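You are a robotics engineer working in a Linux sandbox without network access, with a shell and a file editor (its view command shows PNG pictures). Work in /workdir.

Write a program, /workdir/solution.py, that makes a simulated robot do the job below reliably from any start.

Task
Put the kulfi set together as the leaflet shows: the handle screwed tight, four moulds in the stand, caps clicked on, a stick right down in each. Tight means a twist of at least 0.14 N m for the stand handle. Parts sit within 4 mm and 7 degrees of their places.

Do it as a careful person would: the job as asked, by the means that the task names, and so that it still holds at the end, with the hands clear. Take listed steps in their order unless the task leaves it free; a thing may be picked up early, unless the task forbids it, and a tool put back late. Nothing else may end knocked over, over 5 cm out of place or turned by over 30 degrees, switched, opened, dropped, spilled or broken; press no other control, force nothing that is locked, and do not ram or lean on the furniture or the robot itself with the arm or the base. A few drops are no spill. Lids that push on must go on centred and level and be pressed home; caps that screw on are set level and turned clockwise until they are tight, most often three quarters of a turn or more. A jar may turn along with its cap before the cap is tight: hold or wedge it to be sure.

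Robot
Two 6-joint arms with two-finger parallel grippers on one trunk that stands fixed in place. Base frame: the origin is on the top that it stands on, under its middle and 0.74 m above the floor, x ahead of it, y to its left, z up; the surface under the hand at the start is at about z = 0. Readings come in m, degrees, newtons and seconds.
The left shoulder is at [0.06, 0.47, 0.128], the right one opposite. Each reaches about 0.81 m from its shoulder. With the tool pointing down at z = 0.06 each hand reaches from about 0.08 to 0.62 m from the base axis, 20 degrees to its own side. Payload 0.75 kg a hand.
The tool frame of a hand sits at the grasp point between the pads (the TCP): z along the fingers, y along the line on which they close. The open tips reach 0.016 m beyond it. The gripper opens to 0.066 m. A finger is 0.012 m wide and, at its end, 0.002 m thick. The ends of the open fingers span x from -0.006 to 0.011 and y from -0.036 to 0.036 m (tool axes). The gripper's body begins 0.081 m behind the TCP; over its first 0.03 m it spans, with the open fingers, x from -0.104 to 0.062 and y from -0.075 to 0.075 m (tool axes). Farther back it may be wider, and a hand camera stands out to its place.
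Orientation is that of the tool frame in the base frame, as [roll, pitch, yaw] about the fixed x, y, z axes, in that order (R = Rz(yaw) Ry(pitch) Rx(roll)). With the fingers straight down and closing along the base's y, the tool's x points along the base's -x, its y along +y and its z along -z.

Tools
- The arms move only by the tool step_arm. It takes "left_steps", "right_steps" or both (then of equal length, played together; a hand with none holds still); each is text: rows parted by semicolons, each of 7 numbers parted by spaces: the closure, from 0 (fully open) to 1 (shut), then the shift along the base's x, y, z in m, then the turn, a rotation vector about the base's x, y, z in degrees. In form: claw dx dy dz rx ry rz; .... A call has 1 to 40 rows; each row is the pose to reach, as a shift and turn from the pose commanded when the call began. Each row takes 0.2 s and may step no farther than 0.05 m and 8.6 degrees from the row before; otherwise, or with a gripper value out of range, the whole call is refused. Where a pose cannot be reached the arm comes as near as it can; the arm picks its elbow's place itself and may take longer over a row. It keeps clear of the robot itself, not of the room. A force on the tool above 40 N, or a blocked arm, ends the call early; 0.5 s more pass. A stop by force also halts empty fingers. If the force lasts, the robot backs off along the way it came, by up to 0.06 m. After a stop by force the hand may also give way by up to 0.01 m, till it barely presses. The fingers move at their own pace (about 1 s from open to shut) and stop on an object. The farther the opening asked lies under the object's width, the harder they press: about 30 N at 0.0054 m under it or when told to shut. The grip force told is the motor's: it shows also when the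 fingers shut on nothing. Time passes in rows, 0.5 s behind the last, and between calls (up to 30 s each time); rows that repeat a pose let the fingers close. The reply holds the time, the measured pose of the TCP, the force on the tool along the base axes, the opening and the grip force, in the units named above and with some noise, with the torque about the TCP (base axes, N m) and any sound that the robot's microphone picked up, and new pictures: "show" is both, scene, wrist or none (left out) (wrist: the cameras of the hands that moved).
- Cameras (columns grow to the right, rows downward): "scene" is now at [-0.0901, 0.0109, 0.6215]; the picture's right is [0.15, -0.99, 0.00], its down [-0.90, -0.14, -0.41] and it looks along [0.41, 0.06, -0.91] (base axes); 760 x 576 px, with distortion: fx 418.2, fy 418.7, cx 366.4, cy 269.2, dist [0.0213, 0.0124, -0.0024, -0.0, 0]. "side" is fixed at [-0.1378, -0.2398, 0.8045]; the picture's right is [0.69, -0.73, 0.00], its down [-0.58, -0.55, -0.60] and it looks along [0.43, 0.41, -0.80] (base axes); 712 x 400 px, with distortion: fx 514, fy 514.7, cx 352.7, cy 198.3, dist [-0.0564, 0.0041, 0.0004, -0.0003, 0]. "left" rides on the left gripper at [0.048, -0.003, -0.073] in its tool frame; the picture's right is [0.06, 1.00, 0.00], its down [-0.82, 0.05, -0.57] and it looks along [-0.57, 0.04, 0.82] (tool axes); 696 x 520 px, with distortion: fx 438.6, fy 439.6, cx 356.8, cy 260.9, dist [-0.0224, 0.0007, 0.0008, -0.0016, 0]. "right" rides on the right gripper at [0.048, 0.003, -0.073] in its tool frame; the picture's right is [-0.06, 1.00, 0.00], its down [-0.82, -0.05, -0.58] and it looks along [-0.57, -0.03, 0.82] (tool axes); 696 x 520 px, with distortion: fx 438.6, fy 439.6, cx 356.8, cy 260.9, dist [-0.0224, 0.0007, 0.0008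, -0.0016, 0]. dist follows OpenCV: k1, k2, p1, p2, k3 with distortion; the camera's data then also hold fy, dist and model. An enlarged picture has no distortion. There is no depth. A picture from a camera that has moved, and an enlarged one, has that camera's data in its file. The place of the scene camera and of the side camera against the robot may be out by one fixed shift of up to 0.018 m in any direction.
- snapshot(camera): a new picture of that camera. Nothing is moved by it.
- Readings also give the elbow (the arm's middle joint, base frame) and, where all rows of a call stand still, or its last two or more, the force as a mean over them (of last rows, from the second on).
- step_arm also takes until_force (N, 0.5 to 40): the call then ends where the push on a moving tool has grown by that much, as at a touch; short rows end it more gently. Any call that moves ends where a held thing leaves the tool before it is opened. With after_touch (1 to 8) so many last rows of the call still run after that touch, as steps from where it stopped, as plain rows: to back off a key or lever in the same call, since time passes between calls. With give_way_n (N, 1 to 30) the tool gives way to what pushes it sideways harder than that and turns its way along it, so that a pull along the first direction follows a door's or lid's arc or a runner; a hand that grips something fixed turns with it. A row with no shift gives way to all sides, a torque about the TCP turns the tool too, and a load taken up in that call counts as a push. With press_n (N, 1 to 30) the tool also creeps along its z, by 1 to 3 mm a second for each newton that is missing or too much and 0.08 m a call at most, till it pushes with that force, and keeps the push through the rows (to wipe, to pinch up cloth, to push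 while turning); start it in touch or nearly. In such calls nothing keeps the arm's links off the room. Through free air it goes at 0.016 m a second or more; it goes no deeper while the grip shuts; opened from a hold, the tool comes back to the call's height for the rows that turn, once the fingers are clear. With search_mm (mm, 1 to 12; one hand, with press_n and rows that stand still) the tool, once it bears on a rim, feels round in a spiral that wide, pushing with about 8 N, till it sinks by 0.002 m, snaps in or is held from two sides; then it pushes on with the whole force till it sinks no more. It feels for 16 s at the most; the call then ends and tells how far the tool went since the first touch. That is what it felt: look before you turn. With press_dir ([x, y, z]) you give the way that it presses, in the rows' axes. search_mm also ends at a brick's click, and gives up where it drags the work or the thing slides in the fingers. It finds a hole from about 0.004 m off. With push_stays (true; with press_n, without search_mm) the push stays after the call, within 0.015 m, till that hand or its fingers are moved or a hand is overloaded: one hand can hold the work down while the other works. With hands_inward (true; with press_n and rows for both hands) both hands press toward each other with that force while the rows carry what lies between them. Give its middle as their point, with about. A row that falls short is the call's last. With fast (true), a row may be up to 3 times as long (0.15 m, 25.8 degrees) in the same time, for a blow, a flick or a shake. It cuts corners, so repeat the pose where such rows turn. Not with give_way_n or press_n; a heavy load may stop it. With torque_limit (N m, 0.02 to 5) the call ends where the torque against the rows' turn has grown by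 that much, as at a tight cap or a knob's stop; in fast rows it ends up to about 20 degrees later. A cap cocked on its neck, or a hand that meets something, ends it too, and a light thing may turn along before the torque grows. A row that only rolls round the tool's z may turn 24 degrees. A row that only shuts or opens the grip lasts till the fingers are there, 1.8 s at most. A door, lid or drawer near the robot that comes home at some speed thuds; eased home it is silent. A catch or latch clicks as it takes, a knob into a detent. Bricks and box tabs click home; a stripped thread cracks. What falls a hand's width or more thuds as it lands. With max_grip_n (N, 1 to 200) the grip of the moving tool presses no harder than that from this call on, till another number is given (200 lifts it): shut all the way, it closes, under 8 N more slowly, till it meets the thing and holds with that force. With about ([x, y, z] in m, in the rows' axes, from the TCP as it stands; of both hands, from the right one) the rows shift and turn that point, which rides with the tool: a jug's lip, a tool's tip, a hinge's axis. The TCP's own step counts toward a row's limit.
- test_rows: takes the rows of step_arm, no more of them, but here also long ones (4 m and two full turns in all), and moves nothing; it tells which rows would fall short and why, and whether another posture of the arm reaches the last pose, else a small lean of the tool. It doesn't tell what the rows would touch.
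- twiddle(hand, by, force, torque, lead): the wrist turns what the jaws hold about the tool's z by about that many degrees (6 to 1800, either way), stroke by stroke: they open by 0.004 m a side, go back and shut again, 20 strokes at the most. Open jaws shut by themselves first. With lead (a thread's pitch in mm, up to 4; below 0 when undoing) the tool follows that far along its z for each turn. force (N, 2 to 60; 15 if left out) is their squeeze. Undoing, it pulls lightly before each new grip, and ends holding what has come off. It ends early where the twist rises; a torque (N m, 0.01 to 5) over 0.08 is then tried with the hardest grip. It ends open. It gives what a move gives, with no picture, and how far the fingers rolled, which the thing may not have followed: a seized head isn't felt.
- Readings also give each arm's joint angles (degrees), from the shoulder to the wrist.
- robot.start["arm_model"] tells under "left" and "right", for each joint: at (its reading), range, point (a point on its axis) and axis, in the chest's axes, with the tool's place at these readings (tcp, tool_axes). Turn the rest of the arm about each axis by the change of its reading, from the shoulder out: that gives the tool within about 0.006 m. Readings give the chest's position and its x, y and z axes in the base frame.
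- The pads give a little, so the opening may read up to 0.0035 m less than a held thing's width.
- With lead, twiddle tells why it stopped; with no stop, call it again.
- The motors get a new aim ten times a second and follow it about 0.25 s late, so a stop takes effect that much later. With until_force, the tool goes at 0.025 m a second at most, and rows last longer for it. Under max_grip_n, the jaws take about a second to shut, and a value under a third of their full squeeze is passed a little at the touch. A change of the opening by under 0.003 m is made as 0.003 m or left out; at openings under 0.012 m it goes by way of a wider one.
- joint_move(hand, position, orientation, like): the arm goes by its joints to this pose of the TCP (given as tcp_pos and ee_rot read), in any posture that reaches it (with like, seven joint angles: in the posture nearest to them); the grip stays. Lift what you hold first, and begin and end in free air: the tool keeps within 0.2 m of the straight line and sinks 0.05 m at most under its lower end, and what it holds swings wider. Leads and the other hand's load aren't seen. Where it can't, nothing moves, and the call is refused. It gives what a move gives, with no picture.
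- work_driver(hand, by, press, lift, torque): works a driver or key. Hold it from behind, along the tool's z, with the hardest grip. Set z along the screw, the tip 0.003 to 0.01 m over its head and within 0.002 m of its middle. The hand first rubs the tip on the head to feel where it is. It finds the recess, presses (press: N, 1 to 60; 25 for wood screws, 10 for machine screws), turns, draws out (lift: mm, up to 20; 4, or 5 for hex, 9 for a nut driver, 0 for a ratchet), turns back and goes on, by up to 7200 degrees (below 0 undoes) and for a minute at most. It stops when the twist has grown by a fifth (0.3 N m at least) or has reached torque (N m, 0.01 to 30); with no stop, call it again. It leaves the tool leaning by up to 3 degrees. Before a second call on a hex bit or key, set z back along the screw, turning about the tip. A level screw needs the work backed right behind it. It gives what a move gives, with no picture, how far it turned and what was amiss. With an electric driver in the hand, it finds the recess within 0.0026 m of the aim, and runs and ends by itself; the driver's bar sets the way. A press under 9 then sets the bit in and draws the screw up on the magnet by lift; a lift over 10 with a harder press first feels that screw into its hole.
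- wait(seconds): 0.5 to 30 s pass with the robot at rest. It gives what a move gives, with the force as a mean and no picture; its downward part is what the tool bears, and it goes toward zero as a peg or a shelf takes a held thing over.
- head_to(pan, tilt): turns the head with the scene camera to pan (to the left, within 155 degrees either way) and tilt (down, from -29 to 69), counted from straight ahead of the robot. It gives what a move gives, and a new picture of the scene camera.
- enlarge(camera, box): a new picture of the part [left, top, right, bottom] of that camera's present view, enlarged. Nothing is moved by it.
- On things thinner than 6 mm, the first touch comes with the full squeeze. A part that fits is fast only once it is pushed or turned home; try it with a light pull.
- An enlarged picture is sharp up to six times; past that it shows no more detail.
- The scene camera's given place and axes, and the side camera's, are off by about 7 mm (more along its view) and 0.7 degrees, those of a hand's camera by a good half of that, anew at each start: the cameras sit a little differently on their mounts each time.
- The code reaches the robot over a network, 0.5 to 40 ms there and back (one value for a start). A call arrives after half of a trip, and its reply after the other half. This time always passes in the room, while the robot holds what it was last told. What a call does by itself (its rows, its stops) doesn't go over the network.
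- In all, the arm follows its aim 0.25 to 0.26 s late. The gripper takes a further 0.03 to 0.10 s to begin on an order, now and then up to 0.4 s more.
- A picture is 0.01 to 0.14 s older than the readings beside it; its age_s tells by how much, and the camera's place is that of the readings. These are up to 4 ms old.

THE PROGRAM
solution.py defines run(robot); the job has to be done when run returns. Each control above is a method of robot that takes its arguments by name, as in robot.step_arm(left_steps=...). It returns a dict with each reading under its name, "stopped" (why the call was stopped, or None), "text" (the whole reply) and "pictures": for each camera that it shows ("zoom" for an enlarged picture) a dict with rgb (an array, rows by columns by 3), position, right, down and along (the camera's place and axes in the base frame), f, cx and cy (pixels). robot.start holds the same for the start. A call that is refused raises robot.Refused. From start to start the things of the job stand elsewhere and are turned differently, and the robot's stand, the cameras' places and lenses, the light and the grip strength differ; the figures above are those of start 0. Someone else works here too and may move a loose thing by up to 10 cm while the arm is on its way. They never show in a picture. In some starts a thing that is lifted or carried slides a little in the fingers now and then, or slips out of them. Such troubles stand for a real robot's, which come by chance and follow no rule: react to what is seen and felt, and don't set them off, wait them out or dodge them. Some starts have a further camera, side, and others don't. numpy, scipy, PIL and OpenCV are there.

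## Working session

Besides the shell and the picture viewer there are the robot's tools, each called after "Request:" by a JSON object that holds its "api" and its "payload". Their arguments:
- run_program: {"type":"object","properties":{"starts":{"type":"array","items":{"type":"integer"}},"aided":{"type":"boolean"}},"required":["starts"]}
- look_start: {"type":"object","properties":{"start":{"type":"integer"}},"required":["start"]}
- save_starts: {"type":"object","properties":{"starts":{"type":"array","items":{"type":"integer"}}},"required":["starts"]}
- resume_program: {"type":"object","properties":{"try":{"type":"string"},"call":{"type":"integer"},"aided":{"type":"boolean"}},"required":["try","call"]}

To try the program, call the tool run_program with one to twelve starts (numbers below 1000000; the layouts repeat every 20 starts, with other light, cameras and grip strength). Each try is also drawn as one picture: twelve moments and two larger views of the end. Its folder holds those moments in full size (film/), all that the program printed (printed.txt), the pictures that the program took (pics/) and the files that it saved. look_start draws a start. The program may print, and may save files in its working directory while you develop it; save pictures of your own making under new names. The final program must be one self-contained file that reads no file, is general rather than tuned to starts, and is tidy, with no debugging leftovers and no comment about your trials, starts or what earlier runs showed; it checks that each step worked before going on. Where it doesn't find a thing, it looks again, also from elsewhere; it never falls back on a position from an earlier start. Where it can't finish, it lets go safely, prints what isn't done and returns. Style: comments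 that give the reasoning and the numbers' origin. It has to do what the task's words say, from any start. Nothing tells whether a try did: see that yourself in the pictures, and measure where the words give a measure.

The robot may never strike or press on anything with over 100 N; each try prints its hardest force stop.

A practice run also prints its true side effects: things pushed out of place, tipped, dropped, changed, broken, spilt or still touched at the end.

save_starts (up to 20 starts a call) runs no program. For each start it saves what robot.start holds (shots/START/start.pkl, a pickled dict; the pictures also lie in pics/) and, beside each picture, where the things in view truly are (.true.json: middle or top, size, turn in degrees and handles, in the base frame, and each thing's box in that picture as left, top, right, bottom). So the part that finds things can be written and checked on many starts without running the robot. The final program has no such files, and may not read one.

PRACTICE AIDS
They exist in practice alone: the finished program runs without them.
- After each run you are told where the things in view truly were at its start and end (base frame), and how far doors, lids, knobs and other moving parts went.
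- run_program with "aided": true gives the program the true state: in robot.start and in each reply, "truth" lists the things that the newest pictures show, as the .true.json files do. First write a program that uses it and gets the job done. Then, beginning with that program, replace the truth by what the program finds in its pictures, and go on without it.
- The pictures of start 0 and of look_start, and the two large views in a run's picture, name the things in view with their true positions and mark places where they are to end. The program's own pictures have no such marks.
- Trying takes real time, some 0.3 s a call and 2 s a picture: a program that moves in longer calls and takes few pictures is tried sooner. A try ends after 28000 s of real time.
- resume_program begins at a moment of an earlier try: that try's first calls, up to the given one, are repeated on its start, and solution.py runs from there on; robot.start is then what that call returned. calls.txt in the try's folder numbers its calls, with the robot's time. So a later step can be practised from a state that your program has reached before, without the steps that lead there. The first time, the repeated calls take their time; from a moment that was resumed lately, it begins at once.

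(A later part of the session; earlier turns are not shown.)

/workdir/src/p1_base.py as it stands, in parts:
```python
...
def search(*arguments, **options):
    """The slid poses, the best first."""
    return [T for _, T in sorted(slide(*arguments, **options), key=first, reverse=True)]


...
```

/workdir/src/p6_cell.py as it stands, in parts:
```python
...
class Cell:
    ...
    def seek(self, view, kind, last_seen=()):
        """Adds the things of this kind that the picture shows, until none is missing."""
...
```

Request:
{"api": "run_program", "payload": {"starts": [132,133,134,135,136,137,138,139,147,145], "aided": true}}

```text
start 132: the program ran to its end; ended at 1839 s after 988 calls; force stops 0; side effects: none; picture: runs/025_start132/film.png
truly, at the start (base frame, m): kulfi stand middle [0.353, 0.133, 0.032], turned -87.0 degrees; kulfi mould middle [0.296, 0.375, 0.03], turned -90.0 degrees; kulfi stick middle [0.265, -0.18, 0.072], turned -90.0 degrees; kulfi mould middle [0.296, 0.295, 0.03], turned -90.0 degrees; kulfi stick middle [0.309, -0.182, 0.072], turned -90.0 degrees; kulfi mould middle [0.424, 0.375, 0.03], turned -90.0 degrees; kulfi stick middle [0.353, -0.18, 0.072], turned -90.0 degrees; kulfi mould middle [0.424, 0.295, 0.03], turned -90.0 degrees; kulfi stick middle [0.4, -0.18, 0.072], turned -90.0 degrees; mould cap middle [0.267, -0.045, 0.015], turned -90.0 degrees; mould cap middle [0.329, -0.1, 0.015], turned -90.0 degrees; mould cap middle [0.391, -0.045, 0.015], turned -90.0 degrees; mould cap middle [0.453, -0.1, 0.015], turned -90.0 degrees; stand handle middle [0.458, -0.18, 0.065], turned -90.0 degrees; cap tray middle [0.36, -0.115, 0.018], turned -90.0 degrees; mould tray middle [0.36, 0.335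, 0.013], turned -90.0 degrees
truly, at the end (base frame, m): kulfi stand middle [0.351, 0.135, 0.032], turned -95.0 degrees; kulfi mould middle [0.391, 0.168, 0.048], turned 174.0 degrees; kulfi stick middle [0.319, 0.175, 0.075], turned 9.0 degrees; kulfi mould middle [0.311, 0.103, 0.048], turned -98.0 degrees; kulfi stick middle [0.391, 0.168, 0.076], turned -76.0 degrees; kulfi mould middle [0.384, 0.096, 0.048], turned -14.0 degrees; kulfi stick middle [0.383, 0.095, 0.076], turned -87.0 degrees; kulfi mould middle [0.32, 0.175, 0.048], turned -86.0 degrees; kulfi stick middle [0.312, 0.102, 0.076], turned -75.0 degrees; mould cap middle [0.311, 0.103, 0.093], turned -35.0 degrees; mould cap middle [0.391, 0.168, 0.093], turned -155.0 degrees; mould cap middle [0.32, 0.175, 0.093], turned -97.0 degrees; mould cap middle [0.384, 0.096, 0.093], turned 24.0 degrees; stand handle middle [0.351, 0.135, 0.115], turned 23.0 degrees; mould tray middle [0.36, 0.335, 0.013], turned -90.0 degrees; roti cloth middle [0.206, 0.831, 0.013], its own corners [[0.13, 0.836, 0.001], [0.206, 0.878, 0.001], [0.332, 0.882, 0.001], [0.219, 0.78, 0.001]], 30% lying open
Looking again: drill.
Looking again: the mould is not where it was.
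Looking again: the mould is not where it was.
Looking again: what looked like a mould is none.
Looking again: what looked like a mould is none.
Looking again: what looked like a mould is none.
Looking again: what looked like a mould is none.
Looking again: what looked like a mould is none.
Looking again: the mould is not where it was.
Looking again: what looked like a mould is none.
Looking again: a mould is nowhere to be seen.
Looking again: what looked like a mould is none.

start 133: the program ran to its end; ended at 1270 s after 749 calls; force stops 0; side effects: none; picture: runs/025_start133/film.png
truly, at the start (base frame, m): kulfi stand middle [0.251, 0.028, 0.032], turned -80.0 degrees; kulfi mould middle [0.184, 0.273, 0.03], turned -84.0 degrees; kulfi stick middle [0.167, -0.29, 0.072], turned -86.0 degrees; kulfi mould middle [0.193, 0.193, 0.03], turned -84.0 degrees; kulfi stick middle [0.211, -0.289, 0.072], turned -86.0 degrees; kulfi mould middle [0.311, 0.287, 0.03], turned -84.0 degrees; kulfi stick middle [0.255, -0.285, 0.072], turned -86.0 degrees; kulfi mould middle [0.32, 0.207, 0.03], turned -84.0 degrees; kulfi stick middle [0.301, -0.282, 0.072], turned -87.0 degrees; mould cap middle [0.16, -0.156, 0.015], turned -86.0 degrees; mould cap middle [0.226, -0.207, 0.015], turned -86.0 degrees; mould cap middle [0.284, -0.148, 0.015], turned -86.0 degrees; mould cap middle [0.349, -0.199, 0.015], turned -86.0 degrees; stand handle middle [0.359, -0.279, 0.065], turned -86.0 degrees; kulfi leaflet middle [0.518, -0.113, 0.133], turned -91.0 degrees; mould tray middle [0.252, 0.24, 0.013], turned -84.0 degrees
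truly, at the end (base frame, m): kulfi stand middle [0.246, 0.029, 0.032], turned -101.0 degrees; kulfi mould middle [0.218, 0.072, 0.048], turned -141.0 degrees; kulfi stick middle [0.218, 0.072, 0.076], turned -121.0 degrees; kulfi mould middle [0.204, 0.001, 0.048], turned 131.0 degrees; kulfi stick middle [0.289, 0.058, 0.076], turned -96.0 degrees; kulfi mould middle [0.289, 0.058, 0.048], turned 139.0 degrees; kulfi stick middle [0.203, 0.0, 0.076], turned -94.0 degrees; kulfi mould middle [0.274, -0.013, 0.048], turned -131.0 degrees; kulfi stick middle [0.274, -0.014, 0.076], turned -71.0 degrees; mould cap middle [0.289, 0.058, 0.093], turned -78.0 degrees; mould cap middle [0.218, 0.072, 0.093], turned -26.0 degrees; mould cap middle [0.204, 0.001, 0.093], turned 162.0 degrees; mould cap middle [0.274, -0.013, 0.093], turned 53.0 degrees; stand handle middle [0.246, 0.029, 0.115], turned -82.0 degrees; roti cloth middle [0.106, 0.731, 0.013], its own corners [[0.03, 0.736, 0.001], [0.106, 0.778, 0.001], [0.232, 0.782, 0.001], [0.119, 0.68, 0.001]], 30% lying open; cap tray middle [0.258, -0.22, 0.018], turned -87.0 degrees
Looking again: drill.
Looking again: drill.
Looking again: drill.

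start 134: the program ran to its end; ended at 1297 s after 750 calls; force stops 0; side effects: none; picture: runs/025_start134/film.png
truly, at the start (base frame, m): kulfi stand middle [0.316, 0.169, 0.032], turned -89.0 degrees; kulfi mould middle [0.246, 0.425, 0.03], turned -90.0 degrees; kulfi stick middle [0.215, -0.13, 0.072], turned -90.0 degrees; kulfi mould middle [0.246, 0.345, 0.03], turned -90.0 degrees; kulfi stick middle [0.259, -0.132, 0.072], turned -90.0 degrees; kulfi mould middle [0.374, 0.425, 0.03], turned -90.0 degrees; kulfi stick middle [0.303, -0.13, 0.072], turned -90.0 degrees; kulfi mould middle [0.374, 0.345, 0.03], turned -90.0 degrees; kulfi stick middle [0.35, -0.13, 0.072], turned -90.0 degrees; mould cap middle [0.217, 0.005, 0.015], turned -90.0 degrees; mould cap middle [0.279, -0.05, 0.015], turned -90.0 degrees; mould cap middle [0.341, 0.005, 0.015], turned -90.0 degrees; mould cap middle [0.403, -0.05, 0.015], turned -90.0 degrees; stand handle middle [0.408, -0.13, 0.065], turned -90.0 degrees; cap tray middle [0.31, -0.065, 0.018], turned -90.0 degrees; kulfi leaflet middle [0.558, 0.054, 0.133], turned -90.0 degrees
truly, at the end (base frame, m): kulfi stand middle [0.305, 0.17, 0.032], turned -101.0 degrees; kulfi mould middle [0.347, 0.197, 0.048], turned 169.0 degrees; kulfi stick middle [0.264, 0.141, 0.076], turned 22.0 degrees; kulfi mould middle [0.277, 0.213, 0.048], turned 169.0 degrees; kulfi stick middle [0.277, 0.213, 0.076], turned -41.0 degrees; kulfi mould middle [0.264, 0.141, 0.048], turned -94.0 degrees; kulfi stick middle [0.347, 0.199, 0.075], turned -121.0 degrees; kulfi mould middle [0.333, 0.128, 0.048], turned 2.0 degrees; kulfi stick middle [0.333, 0.128, 0.076], turned -83.0 degrees; mould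 cap middle [0.333, 0.128, 0.093], turned 54.0 degrees; mould cap middle [0.277, 0.213, 0.094], turned 107.0 degrees; mould cap middle [0.264, 0.141, 0.094], turned 27.0 degrees; mould cap middle [0.347, 0.197, 0.093], turned -172.0 degrees; stand handle middle [0.305, 0.17, 0.115], turned -101.0 degrees; mould tray middle [0.31, 0.385, 0.013], turned -90.0 degrees
Looking again: drill.
Looking again: drill.
Looking again: drill.

start 135: the program ran to its end; ended at 1281 s after 771 calls; force stops 0; side effects: none; picture: runs/025_start135/film.png
truly, at the start (base frame, m): kulfi stand middle [0.3, 0.064, 0.032], turned -77.0 degrees; kulfi mould middle [0.246, 0.325, 0.03], turned -90.0 degrees; kulfi stick middle [0.215, -0.23, 0.072], turned -90.0 degrees; kulfi mould middle [0.246, 0.245, 0.03], turned -90.0 degrees; kulfi stick middle [0.26, -0.232, 0.072], turned -90.0 degrees; kulfi mould middle [0.374, 0.325, 0.03], turned -90.0 degrees; kulfi stick middle [0.303, -0.23, 0.072], turned -90.0 degrees; kulfi mould middle [0.374, 0.245, 0.03], turned -90.0 degrees; kulfi stick middle [0.35, -0.23, 0.072], turned -90.0 degrees; mould cap middle [0.217, -0.095, 0.015], turned -90.0 degrees; mould cap middle [0.279, -0.15, 0.015], turned -90.0 degrees; mould cap middle [0.341, -0.095, 0.015], turned -90.0 degrees; mould cap middle [0.403, -0.15, 0.015], turned -90.0 degrees; stand handle middle [0.408, -0.23, 0.065], turned -90.0 degrees; mould tray middle [0.31, 0.285, 0.013], turned -90.0 degrees; cap tray middle [0.31, -0.165, 0.018], turned -90.0 degrees
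truly, at the end (base frame, m): kulfi stand middle [0.294, 0.067, 0.032], turned -85.0 degrees; kulfi mould middle [0.254, 0.1, 0.048], turned -95.0 degrees; kulfi stick middle [0.327, 0.106, 0.076], turned -92.0 degrees; kulfi mould middle [0.327, 0.106, 0.048], turned 154.0 degrees; kulfi stick middle [0.254, 0.1, 0.076], turned -66.0 degrees; kulfi mould middle [0.261, 0.028, 0.048], turned -77.0 degrees; kulfi stick middle [0.333, 0.033, 0.076], turned -85.0 degrees; kulfi mould middle [0.333, 0.034, 0.048], turned -14.0 degrees; kulfi stick middle [0.261, 0.028, 0.075], turned -65.0 degrees; mould cap middle [0.261, 0.028, 0.093], turned 172.0 degrees; mould cap middle [0.327, 0.106, 0.093], turned -148.0 degrees; mould cap middle [0.333, 0.034, 0.093], turned -105.0 degrees; mould cap middle [0.254, 0.1, 0.093], turned -35.0 degrees; stand handle middle [0.294, 0.067, 0.115], turned -174.0 degrees; mould tray middle [0.31, 0.285, 0.013], turned -90.0 degrees; roti cloth middle [0.156, 0.781, 0.013], its own corners [[0.08, 0.786, 0.001], [0.156, 0.828, 0.001], [0.282, 0.832, 0.001], [0.169, 0.731, 0.001]], 30% lying open
Looking again: the cap is not where it was.
Looking again: drill.
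Looking again: drill.
Looking again: drill.

start 136: the program ran to its end; ended at 1139 s after 711 calls; force stops 0; side effects: none; picture: runs/025_start136/film.png
truly, at the start (base frame, m): kulfi stand middle [0.366, 0.19, 0.032], turned -93.0 degrees; kulfi mould middle [0.296, 0.425, 0.03], turned -90.0 degrees; kulfi stick middle [0.265, -0.13, 0.072], turned -90.0 degrees; kulfi mould middle [0.296, 0.345, 0.03], turned -90.0 degrees; kulfi stick middle [0.309, -0.132, 0.072], turned -90.0 degrees; kulfi mould middle [0.424, 0.425, 0.03], turned -90.0 degrees; kulfi stick middle [0.353, -0.13, 0.072], turned -90.0 degrees; kulfi mould middle [0.424, 0.345, 0.03], turned -90.0 degrees; kulfi stick middle [0.4, -0.13, 0.072], turned -90.0 degrees; mould cap middle [0.267, 0.005, 0.015], turned -90.0 degrees; mould cap middle [0.329, -0.05, 0.015], turned -90.0 degrees; mould cap middle [0.391, 0.005, 0.015], turned -90.0 degrees; mould cap middle [0.453, -0.05, 0.015], turned -90.0 degrees; stand handle middle [0.458, -0.13, 0.065], turned -90.0 degrees; cap tray middle [0.36, -0.065, 0.018], turned -90.0 degrees; kulfi leaflet middle [0.612, 0.089, 0.133], turned -91.0 degrees
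truly, at the end (base frame, m): kulfi stand middle [0.365, 0.191, 0.032], turned -107.0 degrees; kulfi mould middle [0.32, 0.166, 0.048], turned -78.0 degrees; kulfi stick middle [0.32, 0.166, 0.076], turned 1.0 degrees; kulfi mould middle [0.412, 0.214, 0.048], turned 163.0 degrees; kulfi stick middle [0.341, 0.236, 0.075], turned -137.0 degrees; kulfi mould middle [0.342, 0.235, 0.048], turned 170.0 degrees; kulfi stick middle [0.389, 0.146, 0.075], turned -16.0 degrees; kulfi mould middle [0.39, 0.146, 0.048], turned -34.0 degrees; kulfi stick middle [0.411, 0.214, 0.076], turned -88.0 degrees; mould cap middle [0.32, 0.166, 0.093], turned 70.0 degrees; mould cap middle [0.342, 0.235, 0.093], turned -139.0 degrees; mould cap middle [0.412, 0.214, 0.093], turned -117.0 degrees; mould cap middle [0.39, 0.146, 0.093], turned 8.0 degrees; stand handle middle [0.365, 0.191, 0.115], turned 75.0 degrees; mould tray middle [0.36, 0.385, 0.013], turned -90.0 degrees
Looking again: drill.
Looking again: drill.
Looking again: drill.

start 137: the program ran to its end; ended at 1664 s after 871 calls; force stops 0; side effects: none; picture: runs/025_start137/film.png
truly, at the start (base frame, m): kulfi stand middle [0.366, 0.089, 0.032], turned -94.0 degrees; kulfi mould middle [0.296, 0.325, 0.03], turned -90.0 degrees; kulfi stick middle [0.27, -0.234, 0.072], turned -86.0 degrees; kulfi mould middle [0.296, 0.245, 0.03], turned -90.0 degrees; kulfi stick middle [0.314, -0.233, 0.072], turned -86.0 degrees; kulfi mould middle [0.424, 0.325, 0.03], turned -90.0 degrees; kulfi stick middle [0.358, -0.228, 0.072], turned -86.0 degrees; kulfi mould middle [0.424, 0.245, 0.03], turned -90.0 degrees; kulfi stick middle [0.405, -0.225, 0.072], turned -86.0 degrees; mould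 cap middle [0.263, -0.099, 0.015], turned -86.0 degrees; mould cap middle [0.329, -0.15, 0.015], turned -86.0 degrees; mould cap middle [0.387, -0.091, 0.015], turned -86.0 degrees; mould cap middle [0.452, -0.142, 0.015], turned -86.0 degrees; stand handle middle [0.463, -0.222, 0.065], turned -86.0 degrees; mould tray middle [0.36, 0.285, 0.013], turned -90.0 degrees; cap tray middle [0.361, -0.163, 0.018], turned -86.0 degrees
truly, at the end (base frame, m): kulfi stand middle [0.36, 0.093, 0.032], turned -123.0 degrees; kulfi mould middle [0.309, 0.083, 0.048], turned -100.0 degrees; kulfi stick middle [0.268, -0.235, 0.072], turned -87.0 degrees; kulfi mould middle [0.349, 0.143, 0.048], turned 162.0 degrees; kulfi stick middle [0.313, -0.232, 0.072], turned -87.0 degrees; kulfi mould middle [0.41, 0.104, 0.051], turned 147.0 degrees; kulfi stick middle [0.356, -0.228, 0.072], turned -87.0 degrees; kulfi mould middle [0.371, 0.042, 0.048], turned 4.0 degrees; kulfi stick middle [0.403, -0.227, 0.072], turned -87.0 degrees; mould cap middle [0.263, -0.1, 0.015], turned -87.0 degrees; mould cap middle [0.328, -0.151, 0.015], turned -87.0 degrees; mould cap middle [0.386, -0.092, 0.015], turned -87.0 degrees; mould cap middle [0.451, -0.143, 0.015], turned -87.0 degrees; stand handle middle [0.36, 0.093, 0.115], turned 27.0 degrees; roti cloth middle [0.206, 0.781, 0.013], its own corners [[0.13, 0.786, 0.001], [0.206, 0.828, 0.001], [0.332, 0.832, 0.001], [0.219, 0.731, 0.001]], 30% lying open; mould tray middle [0.36, 0.285, 0.013], turned -90.0 degrees
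Looking again: the right arm was stopped: stopped in row 6 (right hand): the held thing left the tool; the commanded pose is now the measured one.
Looking again: the right arm was stopped: stopped in row 6 (right hand): the held thing left the tool; the commanded pose is now the measured one.
Looking again: drill.
Looking again: drill.
Looking again: what looked like a mould is none.
Looking again: drill.
Looking again: the mould cannot be made out in the fingers.
Looking again: the mould is not where it was.
Looking again: what looked like a mould is none.
Looking again: what looked like a mould is none.
Looking again: the mould is not where it was.
Looking again: a mould is nowhere to be seen.
Looking again: what looked like a mould is none.
Looking again: what looked like a mould is none.
Looking again: what looked like a mould is none.
Looking again: what looked like a mould is none.
Looking again: what looked like a mould is none.
Looking again: what looked like a mould is none.
Looking again: what looked like a mould is none.
Looking again: what looked like a mould is none.
Looking again: the mould is not where it was.
Looking again: no hand can bring a mould to the stand.
Not done: 1 x mould, 4 x cap, 4 x stick

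start 138: the program ran to its end; ended at 1337 s after 765 calls; force stops 0; side effects: none; picture: runs/025_start138/film.png
truly, at the start (base frame, m): kulfi stand middle [0.351, 0.016, 0.032], turned -95.0 degrees; kulfi mould middle [0.296, 0.275, 0.03], turned -90.0 degrees; kulfi stick middle [0.265, -0.28, 0.072], turned -90.0 degrees; kulfi mould middle [0.296, 0.195, 0.03], turned -90.0 degrees; kulfi stick middle [0.309, -0.282, 0.072], turned -90.0 degrees; kulfi mould middle [0.424, 0.275, 0.03], turned -90.0 degrees; kulfi stick middle [0.353, -0.28, 0.072], turned -90.0 degrees; kulfi mould middle [0.424, 0.195, 0.03], turned -90.0 degrees; kulfi stick middle [0.4, -0.28, 0.072], turned -90.0 degrees; mould cap middle [0.267, -0.145, 0.015], turned -90.0 degrees; mould cap middle [0.329, -0.2, 0.015], turned -90.0 degrees; mould cap middle [0.391, -0.145, 0.015], turned -90.0 degrees; mould cap middle [0.453, -0.2, 0.015], turned -90.0 degrees; stand handle middle [0.458, -0.28, 0.065], turned -90.0 degrees; cap tray middle [0.36, -0.215, 0.018], turned -90.0 degrees; kulfi leaflet middle [0.62, -0.051, 0.133], turned -92.0 degrees
truly, at the end (base frame, m): kulfi stand middle [0.325, 0.033, 0.032], turned -128.0 degrees; kulfi mould middle [0.274, 0.027, 0.048], turned -107.0 degrees; kulfi stick middle [0.319, 0.084, 0.076], turned -141.0 degrees; kulfi mould middle [0.319, 0.084, 0.048], turned 161.0 degrees; kulfi stick middle [0.375, 0.039, 0.076], turned -81.0 degrees; kulfi mould middle [0.376, 0.039, 0.048], turned 141.0 degrees; kulfi stick middle [0.274, 0.027, 0.076], turned -156.0 degrees; kulfi mould middle [0.33, -0.018, 0.048], turned 22.0 degrees; kulfi stick middle [0.331, -0.018, 0.076], turned -78.0 degrees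; mould cap middle [0.33, -0.018, 0.093], turned -137.0 degrees; mould cap middle [0.274, 0.027, 0.093], turned -20.0 degrees; mould cap middle [0.376, 0.039, 0.093], turned -106.0 degrees; mould cap middle [0.319, 0.084, 0.093], turned -32.0 degrees; stand handle middle [0.325, 0.033, 0.115], turned 141.0 degrees; roti cloth middle [0.206, 0.731, 0.013], its own corners [[0.13, 0.736, 0.001], [0.206, 0.778, 0.001], [0.332, 0.782, 0.001], [0.219, 0.68, 0.001]], 30% lying open; cap tray middle [0.36, -0.215, 0.018], turned -90.0 degrees
Looking again: drill.
Looking again: drill.
Looking again: drill.

start 139: the program ran to its end; ended at 2082 s after 1099 calls; force stops 0; side effects: none; picture: runs/025_start139/film.png
truly, at the start (base frame, m): kulfi stand middle [0.302, 0.073, 0.032], turned -94.0 degrees; kulfi mould middle [0.246, 0.325, 0.03], turned -90.0 degrees; kulfi stick middle [0.215, -0.23, 0.072], turned -90.0 degrees; kulfi mould middle [0.246, 0.245, 0.03], turned -90.0 degrees; kulfi stick middle [0.26, -0.232, 0.072], turned -90.0 degrees; kulfi mould middle [0.374, 0.325, 0.03], turned -90.0 degrees; kulfi stick middle [0.303, -0.23, 0.072], turned -90.0 degrees; kulfi mould middle [0.374, 0.245, 0.03], turned -90.0 degrees; kulfi stick middle [0.35, -0.23, 0.072], turned -90.0 degrees; mould cap middle [0.217, -0.095, 0.015], turned -90.0 degrees; mould cap middle [0.279, -0.15, 0.015], turned -90.0 degrees; mould cap middle [0.341, -0.095, 0.015], turned -90.0 degrees; mould cap middle [0.403, -0.15, 0.015], turned -90.0 degrees; stand handle middle [0.408, -0.23, 0.065], turned -90.0 degrees; cap tray middle [0.31, -0.165, 0.018], turned -90.0 degrees; mould tray middle [0.31, 0.285, 0.013], turned -90.0 degrees
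truly, at the end (base frame, m): kulfi stand middle [0.26, 0.144, 0.032], turned -98.0 degrees; kulfi mould middle [0.219, 0.114, 0.051], turned -98.0 degrees; kulfi stick middle [0.184, -0.001, 0.002], turned 94.0 degrees; kulfi mould middle [0.3, 0.174, 0.051], turned 171.0 degrees; kulfi stick middle [0.284, 0.111, 0.077], turned -77.0 degrees; kulfi mould middle [0.229, 0.185, 0.048], turned -87.0 degrees; kulfi stick middle [0.219, 0.119, 0.078], turned 122.0 degrees; kulfi mould middle [0.292, 0.103, 0.052], turned 52.0 degrees; kulfi stick middle [0.294, -0.215, 0.002], turned -82.0 degrees; mould cap middle [0.229, 0.185, 0.093], turned -127.0 degrees; mould cap middle [0.278, 0.116, 0.092], turned 58.0 degrees; mould cap middle [0.218, 0.122, 0.095], turned -147.0 degrees; mould cap middle [0.303, 0.192, 0.093], turned -160.0 degrees; stand handle middle [0.26, 0.144, 0.115], turned -97.0 degrees; mould tray middle [0.306, 0.312, 0.013], turned -94.0 degrees; roti cloth middle [0.156, 0.781, 0.013], its own corners [[0.08, 0.786, 0.001], [0.156, 0.828, 0.001], [0.282, 0.832, 0.001], [0.169, 0.731, 0.001]], 30% lying open
Looking again: drill.
Looking again: drill.
Looking again: drill.
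Looking again: the fingers closed to 0 mm on the stick.
Looking again: the right arm was stopped: stopped in row 14 (right hand): the held thing left the tool; the commanded pose is now the measured one.
Looking again: the fingers closed to 0 mm on the stick.
Looking again: the fingers closed to 0 mm on the stick.
Looking again: the right hand cannot get at the stick.
Looking again: the fingers closed to 0 mm on the stick.
Looking again: the stand is not where it was.
Looking again: the right arm was stopped: stopped in row 7 (right hand): the held thing left the tool; the commanded pose is now the measured one.
Looking again: the stand is not where it was.
Looking again: the mould tray is not to be seen.
Looking again: the stand is not where it was.
Not done: 3 x stick

start 147: the program ran to its end; ended at 1320 s after 781 calls; force stops 0; side effects: none; picture: runs/025_start147/film.png
truly, at the start (base frame, m): kulfi stand middle [0.366, 0.058, 0.032], turned -99.0 degrees; kulfi mould middle [0.296, 0.325, 0.03], turned -90.0 degrees; kulfi stick middle [0.265, -0.23, 0.072], turned -90.0 degrees; kulfi mould middle [0.296, 0.245, 0.03], turned -90.0 degrees; kulfi stick middle [0.31, -0.232, 0.072], turned -90.0 degrees; kulfi mould middle [0.424, 0.325, 0.03], turned -90.0 degrees; kulfi stick middle [0.353, -0.23, 0.072], turned -90.0 degrees; kulfi mould middle [0.424, 0.245, 0.03], turned -90.0 degrees; kulfi stick middle [0.4, -0.23, 0.072], turned -90.0 degrees; mould cap middle [0.267, -0.095, 0.015], turned -90.0 degrees; mould cap middle [0.329, -0.15, 0.015], turned -90.0 degrees; mould cap middle [0.391, -0.095, 0.015], turned -90.0 degrees; mould cap middle [0.453, -0.15, 0.015], turned -90.0 degrees; stand handle middle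 [0.458, -0.23, 0.065], turned -90.0 degrees; cap tray middle [0.36, -0.165, 0.018], turned -90.0 degrees; mould tray middle [0.36, 0.285, 0.013], turned -90.0 degrees
truly, at the end (base frame, m): kulfi stand middle [0.364, 0.059, 0.032], turned -114.0 degrees; kulfi mould middle [0.316, 0.041, 0.048], turned -108.0 degrees; kulfi stick middle [0.411, 0.076, 0.076], turned -133.0 degrees; kulfi mould middle [0.345, 0.107, 0.048], turned 165.0 degrees; kulfi stick middle [0.345, 0.108, 0.076], turned -179.0 degrees; kulfi mould middle [0.411, 0.077, 0.048], turned 143.0 degrees; kulfi stick middle [0.381, 0.011, 0.076], turned -90.0 degrees; kulfi mould middle [0.381, 0.011, 0.048], turned 21.0 degrees; kulfi stick middle [0.316, 0.041, 0.076], turned -154.0 degrees; mould cap middle [0.316, 0.041, 0.093], turned 175.0 degrees; mould cap middle [0.381, 0.011, 0.093], turned 38.0 degrees; mould cap middle [0.345, 0.107, 0.093], turned 176.0 degrees; mould cap middle [0.411, 0.077, 0.093], turned -164.0 degrees; stand handle middle [0.364, 0.059, 0.115], turned 173.0 degrees; mould tray middle [0.36, 0.285, 0.013], turned -90.0 degrees; roti cloth middle [0.206, 0.781, 0.013], its own corners [[0.13, 0.786, 0.001], [0.206, 0.828, 0.001], [0.332, 0.832, 0.001], [0.219, 0.731, 0.001]], 30% lying open
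Looking again: drill.
Looking again: drill.
Looking again: drill.

start 145: the program ran to its end; ended at 1144 s after 702 calls; force stops 0; side effects: none; picture: runs/025_start145/film.png
truly, at the start (base frame, m): kulfi stand middle [0.358, 0.186, 0.032], turned -89.0 degrees; kulfi mould middle [0.296, 0.425, 0.03], turned -90.0 degrees; kulfi stick middle [0.265, -0.13, 0.072], turned -90.0 degrees; kulfi mould middle [0.296, 0.345, 0.03], turned -90.0 degrees; kulfi stick middle [0.31, -0.132, 0.072], turned -90.0 degrees; kulfi mould middle [0.424, 0.425, 0.03], turned -90.0 degrees; kulfi stick middle [0.353, -0.13, 0.072], turned -90.0 degrees; kulfi mould middle [0.424, 0.345, 0.03], turned -90.0 degrees; kulfi stick middle [0.4, -0.13, 0.072], turned -90.0 degrees; mould cap middle [0.267, 0.005, 0.015], turned -90.0 degrees; mould cap middle [0.329, -0.05, 0.015], turned -90.0 degrees; mould cap middle [0.391, 0.005, 0.015], turned -90.0 degrees; mould cap middle [0.453, -0.05, 0.015], turned -90.0 degrees; stand handle middle [0.458, -0.13, 0.065], turned -90.0 degrees; cap tray middle [0.36, -0.065, 0.018], turned -90.0 degrees; mould tray middle [0.36, 0.385, 0.013], turned -90.0 degrees
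truly, at the end (base frame, m): kulfi stand middle [0.347, 0.193, 0.032], turned -118.0 degrees; kulfi mould middle [0.362, 0.144, 0.048], turned -60.0 degrees; kulfi stick middle [0.299, 0.179, 0.075], turned -38.0 degrees; kulfi mould middle [0.397, 0.207, 0.048], turned 147.0 degrees; kulfi stick middle [0.333, 0.242, 0.076], turned -140.0 degrees; kulfi mould middle [0.299, 0.179, 0.048], turned -76.0 degrees; kulfi stick middle [0.397, 0.207, 0.076], turned -169.0 degrees; kulfi mould middle [0.333, 0.242, 0.048], turned 5.0 degrees; kulfi stick middle [0.363, 0.144, 0.076], turned -89.0 degrees; mould cap middle [0.299, 0.179, 0.093], turned -64.0 degrees; mould cap middle [0.333, 0.242, 0.093], turned -147.0 degrees; mould cap middle [0.397, 0.207, 0.093], turned -140.0 degrees; mould cap middle [0.362, 0.144, 0.093], turned 3.0 degrees; stand handle middle [0.347, 0.193, 0.115], turned -28.0 degrees; mould tray middle [0.361, 0.39, 0.013], turned -91.0 degrees
Looking again: drill.
Looking again: drill.
Looking again: drill.
Looking again: the cap is not where it was.
```

```bash
cd /workdir/runs; cat > ../dev/lg.sh <<'E'
#!/bin/bash
# lg.sh run from to kindregex : condensed log
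python3 - "$@" <<'P'
import sys,re
run,a,b=sys.argv[1],int(sys.argv[2]),int(sys.argv[3]); k=sys.argv[4] if len(sys.argv)>4 else 'xxx'
for l in open(f'/workdir/runs/{run}/log.txt'):
    n=int(l[1:].split()[0])
    if not a<=n<=b or re.search(r'checkpoint|hinted|vs truth|\] down |calibration',l): continue
    if re.search(r'\] (seek|searched|rejected|seated)',l) and not (re.search(k,l) and re.search('stray|searched|rejected|seek.* [0-3] ',l)): continue
    if '] truth' in l:
        l=l.split('truth')[0]+'truth '+' '.join(m.replace(' ','') for m in re.findall(r"\('(?:%s)', .*?\)"%k,l))+'\n'
    print(l[:230].rstrip())
P
E
chmod +x ../dev/lg.sh; ../dev/lg.sh 025_start137 67 190 handle; grep -n "left the tool" 025_start137/detail.txt | cut -c1-400
```

```text
[68 124s] PLAN handle 7.1 (458.5,-225.6,4.0) z(-0.3,-0.0,1.00) right 20 (180.0,10.0,0.0) z(0.0,0.0,1.00)
[71 154s] sight handle 0.67 [ 0.1 -0.2 -0.2]mm [-0.1  0.3 -0. ]deg
[73 156s] sight handle 0.66 [ 0.7  0.2 -0.2]mm [ 0.1 -0.2  0. ]deg
[76 160s] gripped handle 0.0264 [-0.6 -0.8 -2.2]mm [-0.   0.1  0.1]deg
[77 162s] TROUBLE the right arm was stopped: stopped in row 6 (right hand): the held thing left the tool; the commanded pose is now the measured one
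[78 162s] truth ('handle',[462,-222,65],0,-92.0)
[88 169s] PLAN handle 7.1 (458.1,-226.2,4.0) z(-0.2,0.0,1.00) right 20 (180.0,10.0,0.0) z(0.0,0.0,1.00)
[91 187s] sight handle 0.68 [ 0.8 -0.2 -0.4]mm [-0.   0.1 -0. ]deg
[93 189s] sight handle 0.66 [-0.2 -0.1 -0. ]mm [ 0. -0. -0.]deg
[96 193s] gripped handle 0.0264 [ 0.7 -0.9 -0.5]mm [-0.2 -0.2 -0.2]deg
[97 195s] TROUBLE the right arm was stopped: stopped in row 6 (right hand): the held thing left the tool; the commanded pose is now the measured one
[98 195s] truth ('handle',[461,-223,65],0,-88.0)
[108 201s] PLAN handle 7.1 (456.7,-226.5,4.4) z(-0.3,-0.0,1.00) right 20 (180.0,10.0,0.0) z(0.0,0.0,1.00)
[111 220s] sight handle 0.7 [ 1.2 -0.1 -0.1]mm [ 0.   0.1 -0. ]deg
[113 222s] sight handle 0.71 [-0.2 -0.1 -0.8]mm [-0.   0.1 -0. ]deg
[121 231s] gripped handle 0.0264 [ 0.2 -0.1  1.2]mm [ 0.6 -0.2 -0.1]deg
[123 232s] in hand handle 0.75 [-0.4 -1.  -0.1]mm [ 0.5 -0.  -0.2]deg 0.0264
[125 238s] in hand handle 0.82 [ 0.2  0.1 -0.2]mm [-0.   0.1  0. ]deg 0.0264
[129 243s] landed [ 0.5 -1.3  1.3]mm [-0.5 -0.2  0. ]deg
[132 247s] sight handle 0.8 [ 0.4 -0.5 -1.3]mm [ 0.4 -0.  -0. ]deg
[132 247s] PLAN handle 0.9 (181.3,7.2,-0.0) z(-0.2,0.0,1.00) left 0 0
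[137 264s] sight handle 0.73 [-0.5 -0.6  1.4]mm [-0.4  0.5 -0. ]deg
[139 265s] sight handle 0.73 [-0.2  0.2  0.1]mm [-0.   0.1 -0. ]deg
[142 269s] gripped handle 0.0264 [ 0.5 -0.2  0.7]mm [-0.2  0.1  0.1]deg
[144 271s] in hand handle 0.78 [ 0.1 -0.3  0.1]mm [ 0.2 -0.  -0. ]deg 0.0264
[146 274s] in hand handle 0.78 [ 0.1 -0.2 -0.2]mm [ 0.1 -0.  -0. ]deg 0.0264
[147 274s] sight stand 0.81 [-0.2 -1.  -0.3]mm [-0.4  0.2 -0. ]deg
[155 283s] landed [0.8 0.6 4.8]mm [-0.1  0.1  0.2]deg
[158 286s] sight handle 0.71 [-0.   1.2  0.7]mm [ 0.5  0.  -0. ]deg
[158 286s] placed [0.6 1.6 5.5]mm [  0.2  -0.4 144.9]deg
[161 289s] sight handle 0.75 [0.4 0.2 4.2]mm [-0.3  0.2 -0. ]deg
[163 290s] sight handle 0.75 [-0.   0.4  1. ]mm [-0.1  0.1 -0. ]deg
[169 300s] sight stand 0.8 [-0.2  0.3 -0.3]mm [-0.2  0.2 -0.3]deg
[173 306s] gripped handle 0.0244 [ 0.1  1.3 -1.1]mm [ 0.5  0.1 -0.1]deg
[185 321s] stroke 0 0.09 [ 0.01  0.04 -0.02  0.01  0.05  0.03  0.05  0.02  0.04  0.07  0.02  0.05] (365.6,86.1,-0.3) z(0.2,0.2,1.00)
[190 333s] sight stand 0.81 [-0.2  0.  -0.3]mm [-0.2  0.3 -0. ]deg
77:77 162.4 step_arm {'right_steps': 6} stopped in row 6 (right hand): the held thing left the tool; the commanded pose is now the measured one [0.459, -0.2188, 0.1686] [-4.3, -3.8, -1.8] [0.09, -0.03, -0.01] 0.0 ['stopped in row 6 (right hand): the held thing left the tool; the commanded pose is now the measured one']
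97:97 194.9 step_arm {'right_steps': 6} stopped in row 6 (right hand): the held thing left the tool; the commanded pose is now the measured one [0.4591, -0.2187, 0.1681] [-1.7, 1.1, 1.1] [-0.09, 0.01, -0.06] 0.0 ['stopped in row 6 (right hand): the held thing left the tool; the commanded pose is now the measured one']
```

```bash
cd /workdir/runs && ../dev/lg.sh 025_start137 280 560 mould
```

```text
[281 472s] sight mould 0.77 [-1.8  0.1 -0.3]mm [ 0.   0.  -0.2]deg
[283 474s] sight mould 0.77 [0.1 0.2 0.1]mm [-0.  -0.2 -0. ]deg
[289 481s] gripped mould 0.0376 [ 0.9 -0.  -0.7]mm [ 0.2 -0.4 -0.1]deg
[291 483s] in hand mould 0.81 [ 0.2 -0.6 -0.6]mm [ 0.1  0.3 -0.4]deg 0.0376
[293 489s] in hand mould 0.8 [-0.5 -2.3 -1.6]mm [ 0.4 -0.3 -1.6]deg 0.0368
[294 489s] watch stand 0.79 [-0.3 -0.1  0. ]mm [ 0. -0.  0.]deg
[301 499s] landed [-1.1 -0.9  0.2]mm [-0.3  0.5 -0.2]deg
[304 503s] sight mould 0.81 [0.3 0.3 0.2]mm [ 0.3 -0.4  0. ]deg
[304 503s] placed [-1.3 -1.   0.4]mm [  0.1   0.1 119.7]deg
[304 503s] PLAN mould 2.9 (254.2,244.3,29.0) z(57.3,-0.7,0.00) left 60 2
[307 515s] sight mould 0.77 [-1.5 -0.3  0.6]mm [0.  0.2 0. ]deg
[309 517s] sight mould 0.76 [ 0.1  0.2 -0.3]mm [-0.  -0.3 -0.1]deg
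[313 522s] gripped mould 0.0372 [ 0.6  0.4 -0.2]mm [ 0.  -0.2 -0.2]deg
[315 524s] in hand mould 0.8 [ 0.3 -0.4  0.1]mm [ 0.2  0.4 -0.3]deg 0.0372
[316 530s] DROP mould (351.3,139.6,126.4) z(-0.1,0.4,1.00)
[318 533s] TROUBLE drill
[319 533s] truth ('mould',[309,83,48],0,-100.0) ('mould',[349,143,48],0,162.0) ('mould',[424,325,30],90,-90.0) ('mould',[424,245,30],90,-90.0)
[328 541s] seek mould (349.3,140.7,3.3) z(0.2,0.2,1.00) 2
[329 541s] PLAN mould 3.3 (383.4,322.9,28.9) z(57.3,-1.0,0.01) left 75 1
[332 552s] sight mould 0.73 [-1.6  0.5 -0.5]mm [0.  0.2 0. ]deg
[334 554s] sight mould 0.66 [ 0.8 -0.8 -3.6]mm [-0.  -2.3  0.7]deg
[337 558s] gripped mould 0.0376 [-0.3 -0.9  0. ]mm [-0.1 -0.3 -0.3]deg
[339 560s] in hand mould 0.77 [-0.9  0.1  1.7]mm [-0.  -0.4  0.1]deg 0.0376
[340 567s] DROP mould (412.8,99.9,177.2) z(-0.1,-0.0,1.00)
[342 570s] TROUBLE drill
[343 570s] truth ('mould',[309,83,48],0,-100.0) ('mould',[349,143,48],0,162.0) ('mould',[409,105,51],24,150.0) ('mould',[424,245,30],90,-90.0)
[352 578s] searched mould 0.89/71 (382.1,242.5,29.4) z(57.3,-0.8,0.00) 0.89/71 (382.4,242.7,28.9) z(57.3,-0.9,0.01) 0.61/60 (558.6,70.0,10.5) z(-54.6,15.5,0.14) 0.62/56 (560.2,75.5,10.7) z(-55.5,12.0,0.13) 0.63/46 (466.9,87.7,8.5)
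[352 578s] seek mould (466.9,87.7,8.5) z(-33.7,-0.0,0.81) None stray
[359 596s] examined mould 0.61 (466.9,87.7,8.5) z(-33.7,-0.0,0.81) (425.3,89.5,39.9) z(-21.7,4.0,0.92) [0.4086 0.0926 0.0806]
[360 596s] truth ('mould',[309,83,48],0,-100.0) ('mould',[349,143,48],0,162.0) ('mould',[409,105,51],24,150.0) ('mould',[424,245,30],90,-90.0)
[360 596s] TROUBLE what looked like a mould is none
[361 596s] truth ('mould',[309,83,48],0,-100.0) ('mould',[349,143,48],0,162.0) ('mould',[409,105,51],24,150.0) ('mould',[424,245,30],90,-90.0)
[369 605s] searched mould 0.89/71 (382.1,242.5,29.3) z(57.3,-0.8,0.00) 0.89/71 (382.4,242.7,28.9) z(57.3,-0.8,0.01) 0.60/60 (558.7,70.1,10.5) z(-54.6,15.4,0.14) 0.61/56 (560.2,75.9,10.7) z(-55.6,11.8,0.13) 0.62/46 (466.9,87.5,8.4)
[370 605s] PLAN mould 3.3 (382.4,242.7,28.9) z(57.3,-0.8,0.01) left 75 1
[373 618s] sight mould 0.77 [-1.5  0.5  0.2]mm [ 0.   0.2 -0.1]deg
[375 620s] sight mould 0.72 [-0.1  0.4 -0. ]mm [ 0.   0.2 -0. ]deg
[378 624s] gripped mould 0.0368 [-1.1 -0.9 -1.6]mm [ 0.1  0.  -0.5]deg
[380 626s] in hand mould 0.74 [ 0.  -0.   0.5]mm [ 0.  -0.7 -0. ]deg 0.0368
[380 626s] DROP mould (380.8,243.5,74.6) z(57.3,-1.1,0.02)
[382 629s] TROUBLE drill
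[383 629s] truth ('mould',[309,83,48],0,-100.0) ('mould',[349,143,48],0,162.0) ('mould',[409,105,51],24,150.0) ('mould',[425,247,30],90,-90.0)
[392 635s] searched mould 0.89/71 (382.5,244.1,29.5) z(57.3,-0.4,0.00) 0.89/71 (382.7,244.3,29.1) z(57.3,-0.5,0.01) 0.61/60 (558.6,70.1,10.6) z(-54.6,15.4,0.14) 0.61/56 (560.2,75.9,10.7) z(-55.6,11.8,0.13) 0.63/45 (466.7,87.8,8.6)
[392 635s] rejected mould (466.7,87.8,8.6) z(-33.7,-0.2,0.81)
[393 635s] PLAN mould 3.3 (382.7,244.3,29.1) z(57.3,-0.5,0.01) left 75 1
[396 649s] sight mould 0.74 [-0.9  0.8 -0.4]mm [ 0.   0.4 -0. ]deg
[398 651s] sight mould 0.7 [-0.4 -0.1 -0.1]mm [-0. -0. -0.]deg
[401 655s] gripped mould 0.036 [-0.7 -0.4 -0.4]mm [-0.   0.   0.2]deg
[403 657s] in hand mould 0.74 [-0.1  0.4  0.2]mm [-0.1 -0.1  0.3]deg 0.036
[405 664s] in hand mould 0.71 [-12.6  -2.3  -6.6]mm [ 0.5  3.3 -2.3]deg 0.0328
[406 664s] watch stand 0.76 [-0.4 -0.3 -0. ]mm [ 0. -0.  0.]deg
[412 676s] in hand mould 0.46 [ 1.8  0.5 -4. ]mm [ 0.   2.2 -0.2]deg 0.0228
[413 676s] watch stand 0.76 [0. 0. 0.]mm [ 0. -0.  0.]deg
[419 687s] in hand mould 0.43 [ 15.   -0.1 -54.4]mm [-1.  45.  -0.3]deg 0.0224
[419 687s] TROUBLE the mould cannot be made out in the fingers
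[420 687s] truth ('mould',[309,83,48],0,-100.0) ('mould',[349,143,48],0,162.0) ('mould',[410,105,51],22,147.0) ('mould',[413,92,169],15,144.0)
[430 700s] searched mould 0.62/41 (509.7,111.4,11.9) z(-47.7,-13.1,0.51) 0.58/41 (558.4,93.9,10.4) z(-56.7,0.7,0.14) 0.58/42 (465.4,91.6,8.0) z(-32.9,-1.9,0.82) 0.54/55 (556.6,68.3,10.4) z(-54.2,16.7,0.14) 0.57/42 (556.6,106.3,10.
[431 700s] PLAN mould 8.1 (415.5,103.6,81.1) z(0.8,-4.6,1.00) left 80 (142.2,31.8,11.0) z(49.2,-28.4,0.12)
[433 725s] in hand mould 0.4 [-34.5   0.6 -37.2]mm [-0.  70.4  0. ]deg 0.0224
[438 734s] landed [-0.1 -0.   3. ]mm [-0.2 -0.2 -0.2]deg
[441 737s] sight mould 0.38 [ 11.4 -17.2   0.5]mm [-0.  -0.1 -2.8]deg
[441 737s] TROUBLE the mould is not where it was
[442 737s] truth ('mould',[309,83,48],0,-100.0) ('mould',[349,143,48],0,162.0) ('mould',[410,105,51],22,147.0) ('mould',[219,-11,16],83,-122.0)
[450 746s] searched mould 0.70/124 (179.9,8.6,11.3) z(42.0,-28.9,0.46) 0.78/89 (179.8,10.0,10.0) z(49.0,-28.8,0.13) 0.77/89 (179.8,10.0,10.1) z(49.0,-28.8,0.13) 0.59/134 (187.6,7.0,5.5) z(20.1,-25.1,0.83) 0.59/134 (187.5,6.9,5.6)
[450 746s] seek mould (179.9,8.6,11.3) z(42.0,-28.9,0.46) None stray
[450 746s] seek mould (481.0,87.4,7.2) z(-28.8,13.8,0.83) None stray
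[457 763s] examined mould 0.82 (179.9,8.6,11.3) z(42.0,-28.9,0.46) (179.9,9.8,9.9) z(49.1,-28.8,0.12) [ 0.2176 -0.0123  0.0152]
[458 763s] truth ('mould',[309,83,48],0,-100.0) ('mould',[349,143,48],0,162.0) ('mould',[410,105,51],22,147.0) ('mould',[219,-11,16],83,-122.0)
[466 789s] examined mould 0.61 (481.0,87.4,7.2) z(-28.8,13.8,0.83) (396.3,60.0,88.7) z(-20.0,19.3,0.88) [0.3809 0.0748 0.1272]
[467 789s] truth ('mould',[309,83,48],0,-100.0) ('mould',[349,143,48],0,162.0) ('mould',[410,105,51],22,147.0) ('mould',[219,-11,16],83,-122.0)
[467 789s] TROUBLE what looked like a mould is none
[468 789s] truth ('mould',[309,83,48],0,-100.0) ('mould',[349,143,48],0,162.0) ('mould',[410,105,51],22,147.0) ('mould',[219,-11,16],83,-122.0)
[476 800s] seek mould (179.9,10.0,9.7) z(49.0,-28.8,0.13) None stray
[476 800s] rejected mould (482.5,87.6,5.6) z(-27.5,13.1,0.85)
[476 800s] searched mould 0.85/89 (179.9,10.0,9.7) z(49.0,-28.8,0.13) 0.83/65 (482.5,87.6,5.6) z(-27.5,13.1,0.85) 0.63/52 (480.9,87.5,7.3) z(-28.7,13.7,0.83) 0.62/45 (504.0,121.8,12.1) z(-45.0,-20.3,0.51) 0.62/42 (509.2,112.7,11.9
[476 800s] rejected mould (482.5,87.6,5.6) z(-27.5,13.1,0.85)
[476 800s] rejected mould (480.9,87.5,7.3) z(-28.7,13.7,0.83)
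[483 819s] examined mould 0.81 (179.9,10.0,9.7) z(49.0,-28.8,0.13) (180.1,9.9,10.4) z(49.0,-28.9,0.12) [ 0.2177 -0.0123  0.0155]
[484 819s] truth ('mould',[309,83,48],0,-100.0) ('mould',[349,143,48],0,162.0) ('mould',[410,105,51],22,147.0) ('mould',[219,-11,16],83,-122.0)
[484 819s] PLAN mould 2.0 (180.1,9.9,10.4) z(49.0,-28.9,0.12) right 60 0
[487 831s] sight mould 0.68 [ 1.4  2.3 -2.3]mm [-0.1 -0.2 -0.6]deg
[489 834s] sight mould 0.68 [ 0.3 -2.5 -4.4]mm [-0.6 -1.   0.5]deg
[494 840s] gripped mould 0.036 [ 0.5 -0.4 -0.1]mm [ 0.2 -0.   0.2]deg
[496 841s] in hand mould 0.67 [-3.6 -1.2  2.7]mm [ 0.3 -2.  -0.5]deg 0.036
[498 849s] in hand mould 0.81 [ 4.7  1.3 -4.7]mm [-0.4  2.1  0.4]deg 0.036
[499 849s] watch stand 0.76 [-0.3 -0.3 -0. ]mm [ 0.  -0.  -0.1]deg
[507 860s] landed [-1.6  0.6  1.5]mm [-0.4 -0.5  0.3]deg
[510 863s] sight mould 0.79 [ 2.  -2.8 -0.9]mm [-0.5  0.3 -0.1]deg
[510 863s] placed [ 1.  -2.7  0.6]mm [  -0.2   -1.  -129. ]deg
[515 879s] searched mould 0.60/29 (104.3,-373.6,12.2) z(45.7,20.1,0.49) 0.53/47 (112.3,-314.9,12.0) z(53.4,-20.3,0.08) 0.64/20 (103.1,-386.1,11.3) z(-6.5,48.8,0.51) 0.67/17 (150.0,-413.2,12.6) z(-51.3,24.7,0.11) 0.69/16 (147.8,-41
[515 879s] rejected mould (103.1,-386.1,11.3) z(-6.5,48.8,0.51)
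[515 879s] seek mould (150.0,-413.2,12.6) z(-51.3,24.7,0.11) None stray
[525 920s] examined mould 0.6 (150.0,-413.2,12.6) z(-51.3,24.7,0.11) (248.0,-272.1,90.6) z(-56.6,1.9,-0.15) [ 0.2046 -0.2707  0.0841]
[526 920s] truth ('mould',[309,83,48],0,-100.0) ('mould',[349,143,48],0,162.0) ('mould',[410,104,51],22,147.0) ('mould',[371,42,48],1,4.0)
[526 920s] TROUBLE what looked like a mould is none
[527 920s] truth ('mould',[309,83,48],0,-100.0) ('mould',[349,143,48],0,162.0) ('mould',[410,104,51],22,147.0) ('mould',[371,42,48],1,4.0)
[535 929s] searched mould 0.63/51 (481.0,87.0,7.3) z(-28.8,13.8,0.83) 0.58/58 (466.0,74.5,8.8) z(-33.3,8.6,0.80) 0.60/44 (509.0,111.9,11.8) z(-47.4,-13.7,0.51) 0.55/57 (555.9,66.3,10.2) z(-53.8,17.7,0.14) 0.55/53 (513.2,90.1,12.0)
[535 929s] rejected mould (481.0,87.0,7.3) z(-28.8,13.8,0.83)
[539 941s] searched mould 0.62/62 (575.0,-128.2,11.5) z(-56.8,-2.5,0.12) 0.65/28 (134.8,-296.2,11.3) z(54.4,-17.0,0.09) 0.58/36 (200.0,-325.8,47.7) z(28.8,46.0,-0.32) 0.53/40 (134.3,-336.8,8.8) z(52.2,22.1,0.15) 0.51/41 (137.7,-35
[539 941s] rejected mould (575.0,-128.2,11.5) z(-56.8,-2.5,0.12)
[539 941s] rejected mould (134.8,-296.2,11.3) z(54.4,-17.0,0.09)
[542 947s] searched mould 0.73/59 (254.7,324.4,31.8) z(57.1,-2.8,-0.05) 0.69/99 (525.5,90.2,49.0) z(17.2,50.7,-0.36) 0.60/112 (543.3,162.6,7.7) z(-10.7,-30.7,0.82) 0.72/51 (394.4,-71.2,10.4) z(56.6,3.8,0.14) 0.63/73 (512.6,111.2,7
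[542 947s] rejected mould (525.5,90.2,49.0) z(17.2,50.7,-0.36)
[542 947s] rejected mould (254.7,324.4,31.8) z(57.1,-2.8,-0.05)
[542 947s] rejected mould (394.4,-71.2,10.4) z(56.6,3.8,0.14)
[542 947s] rejected mould (512.6,111.2,74.5) z(26.5,31.2,-0.70)
[542 947s] rejected mould (610.6,176.9,49.7) z(-50.0,-19.8,-0.34)
[542 947s] rejected mould (392.3,-65.1,11.1) z(56.8,-1.7,0.12)
[545 955s] searched mould 0.54/79 (4.4,9.0,75.1) z(37.0,-17.2,-0.70) 0.52/80 (12.2,-9.2,77.9) z(30.1,23.4,-0.75) 0.50/85 (38.0,40.6,12.4) z(32.3,-37.9,0.50) 0.50/55 (14.9,-8.0,12.2) z(49.6,0.1,0.50) 0.49/54 (14.1,-26.0,11.7) z(48.
[548 962s] searched mould 0.52/85 (28.8,54.3,13.6) z(50.3,3.8,0.47) 0.52/65 (47.9,27.4,13.9) z(41.4,28.0,0.49) 0.51/73 (41.2,35.7,13.8) z(45.1,21.3,0.49) 0.51/81 (34.1,48.4,13.4) z(48.8,11.2,0.49) 0.49/53 (0.0,-454.4,76.3) z(5.4,4
[553 978s] searched mould 0.61/35 (118.2,833.4,11.7) z(19.9,-53.2,0.13) 0.55/38 (101.2,826.4,11.0) z(30.2,-48.2,0.13) 0.52/39 (93.1,822.1,10.7) z(35.2,-44.6,0.12) 0.48/66 (41.9,342.0,-0.3) z(0.6,2.4,1.00) 0.49/38 (44.0,805.0,12.9)
[556 987s] searched mould 0.51/28 (160.1,-298.1,11.0) z(21.8,52.6,0.11) 0.43/21 (342.7,-40.0,12.3) z(45.5,-20.1,0.50) 0.41/72 (185.4,-290.1,10.8) z(56.1,9.5,0.12) 0.40/72 (293.5,1.2,77.0) z(1.8,-38.6,-0.74) 0.35/47 (252.7,-94.3,48
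```

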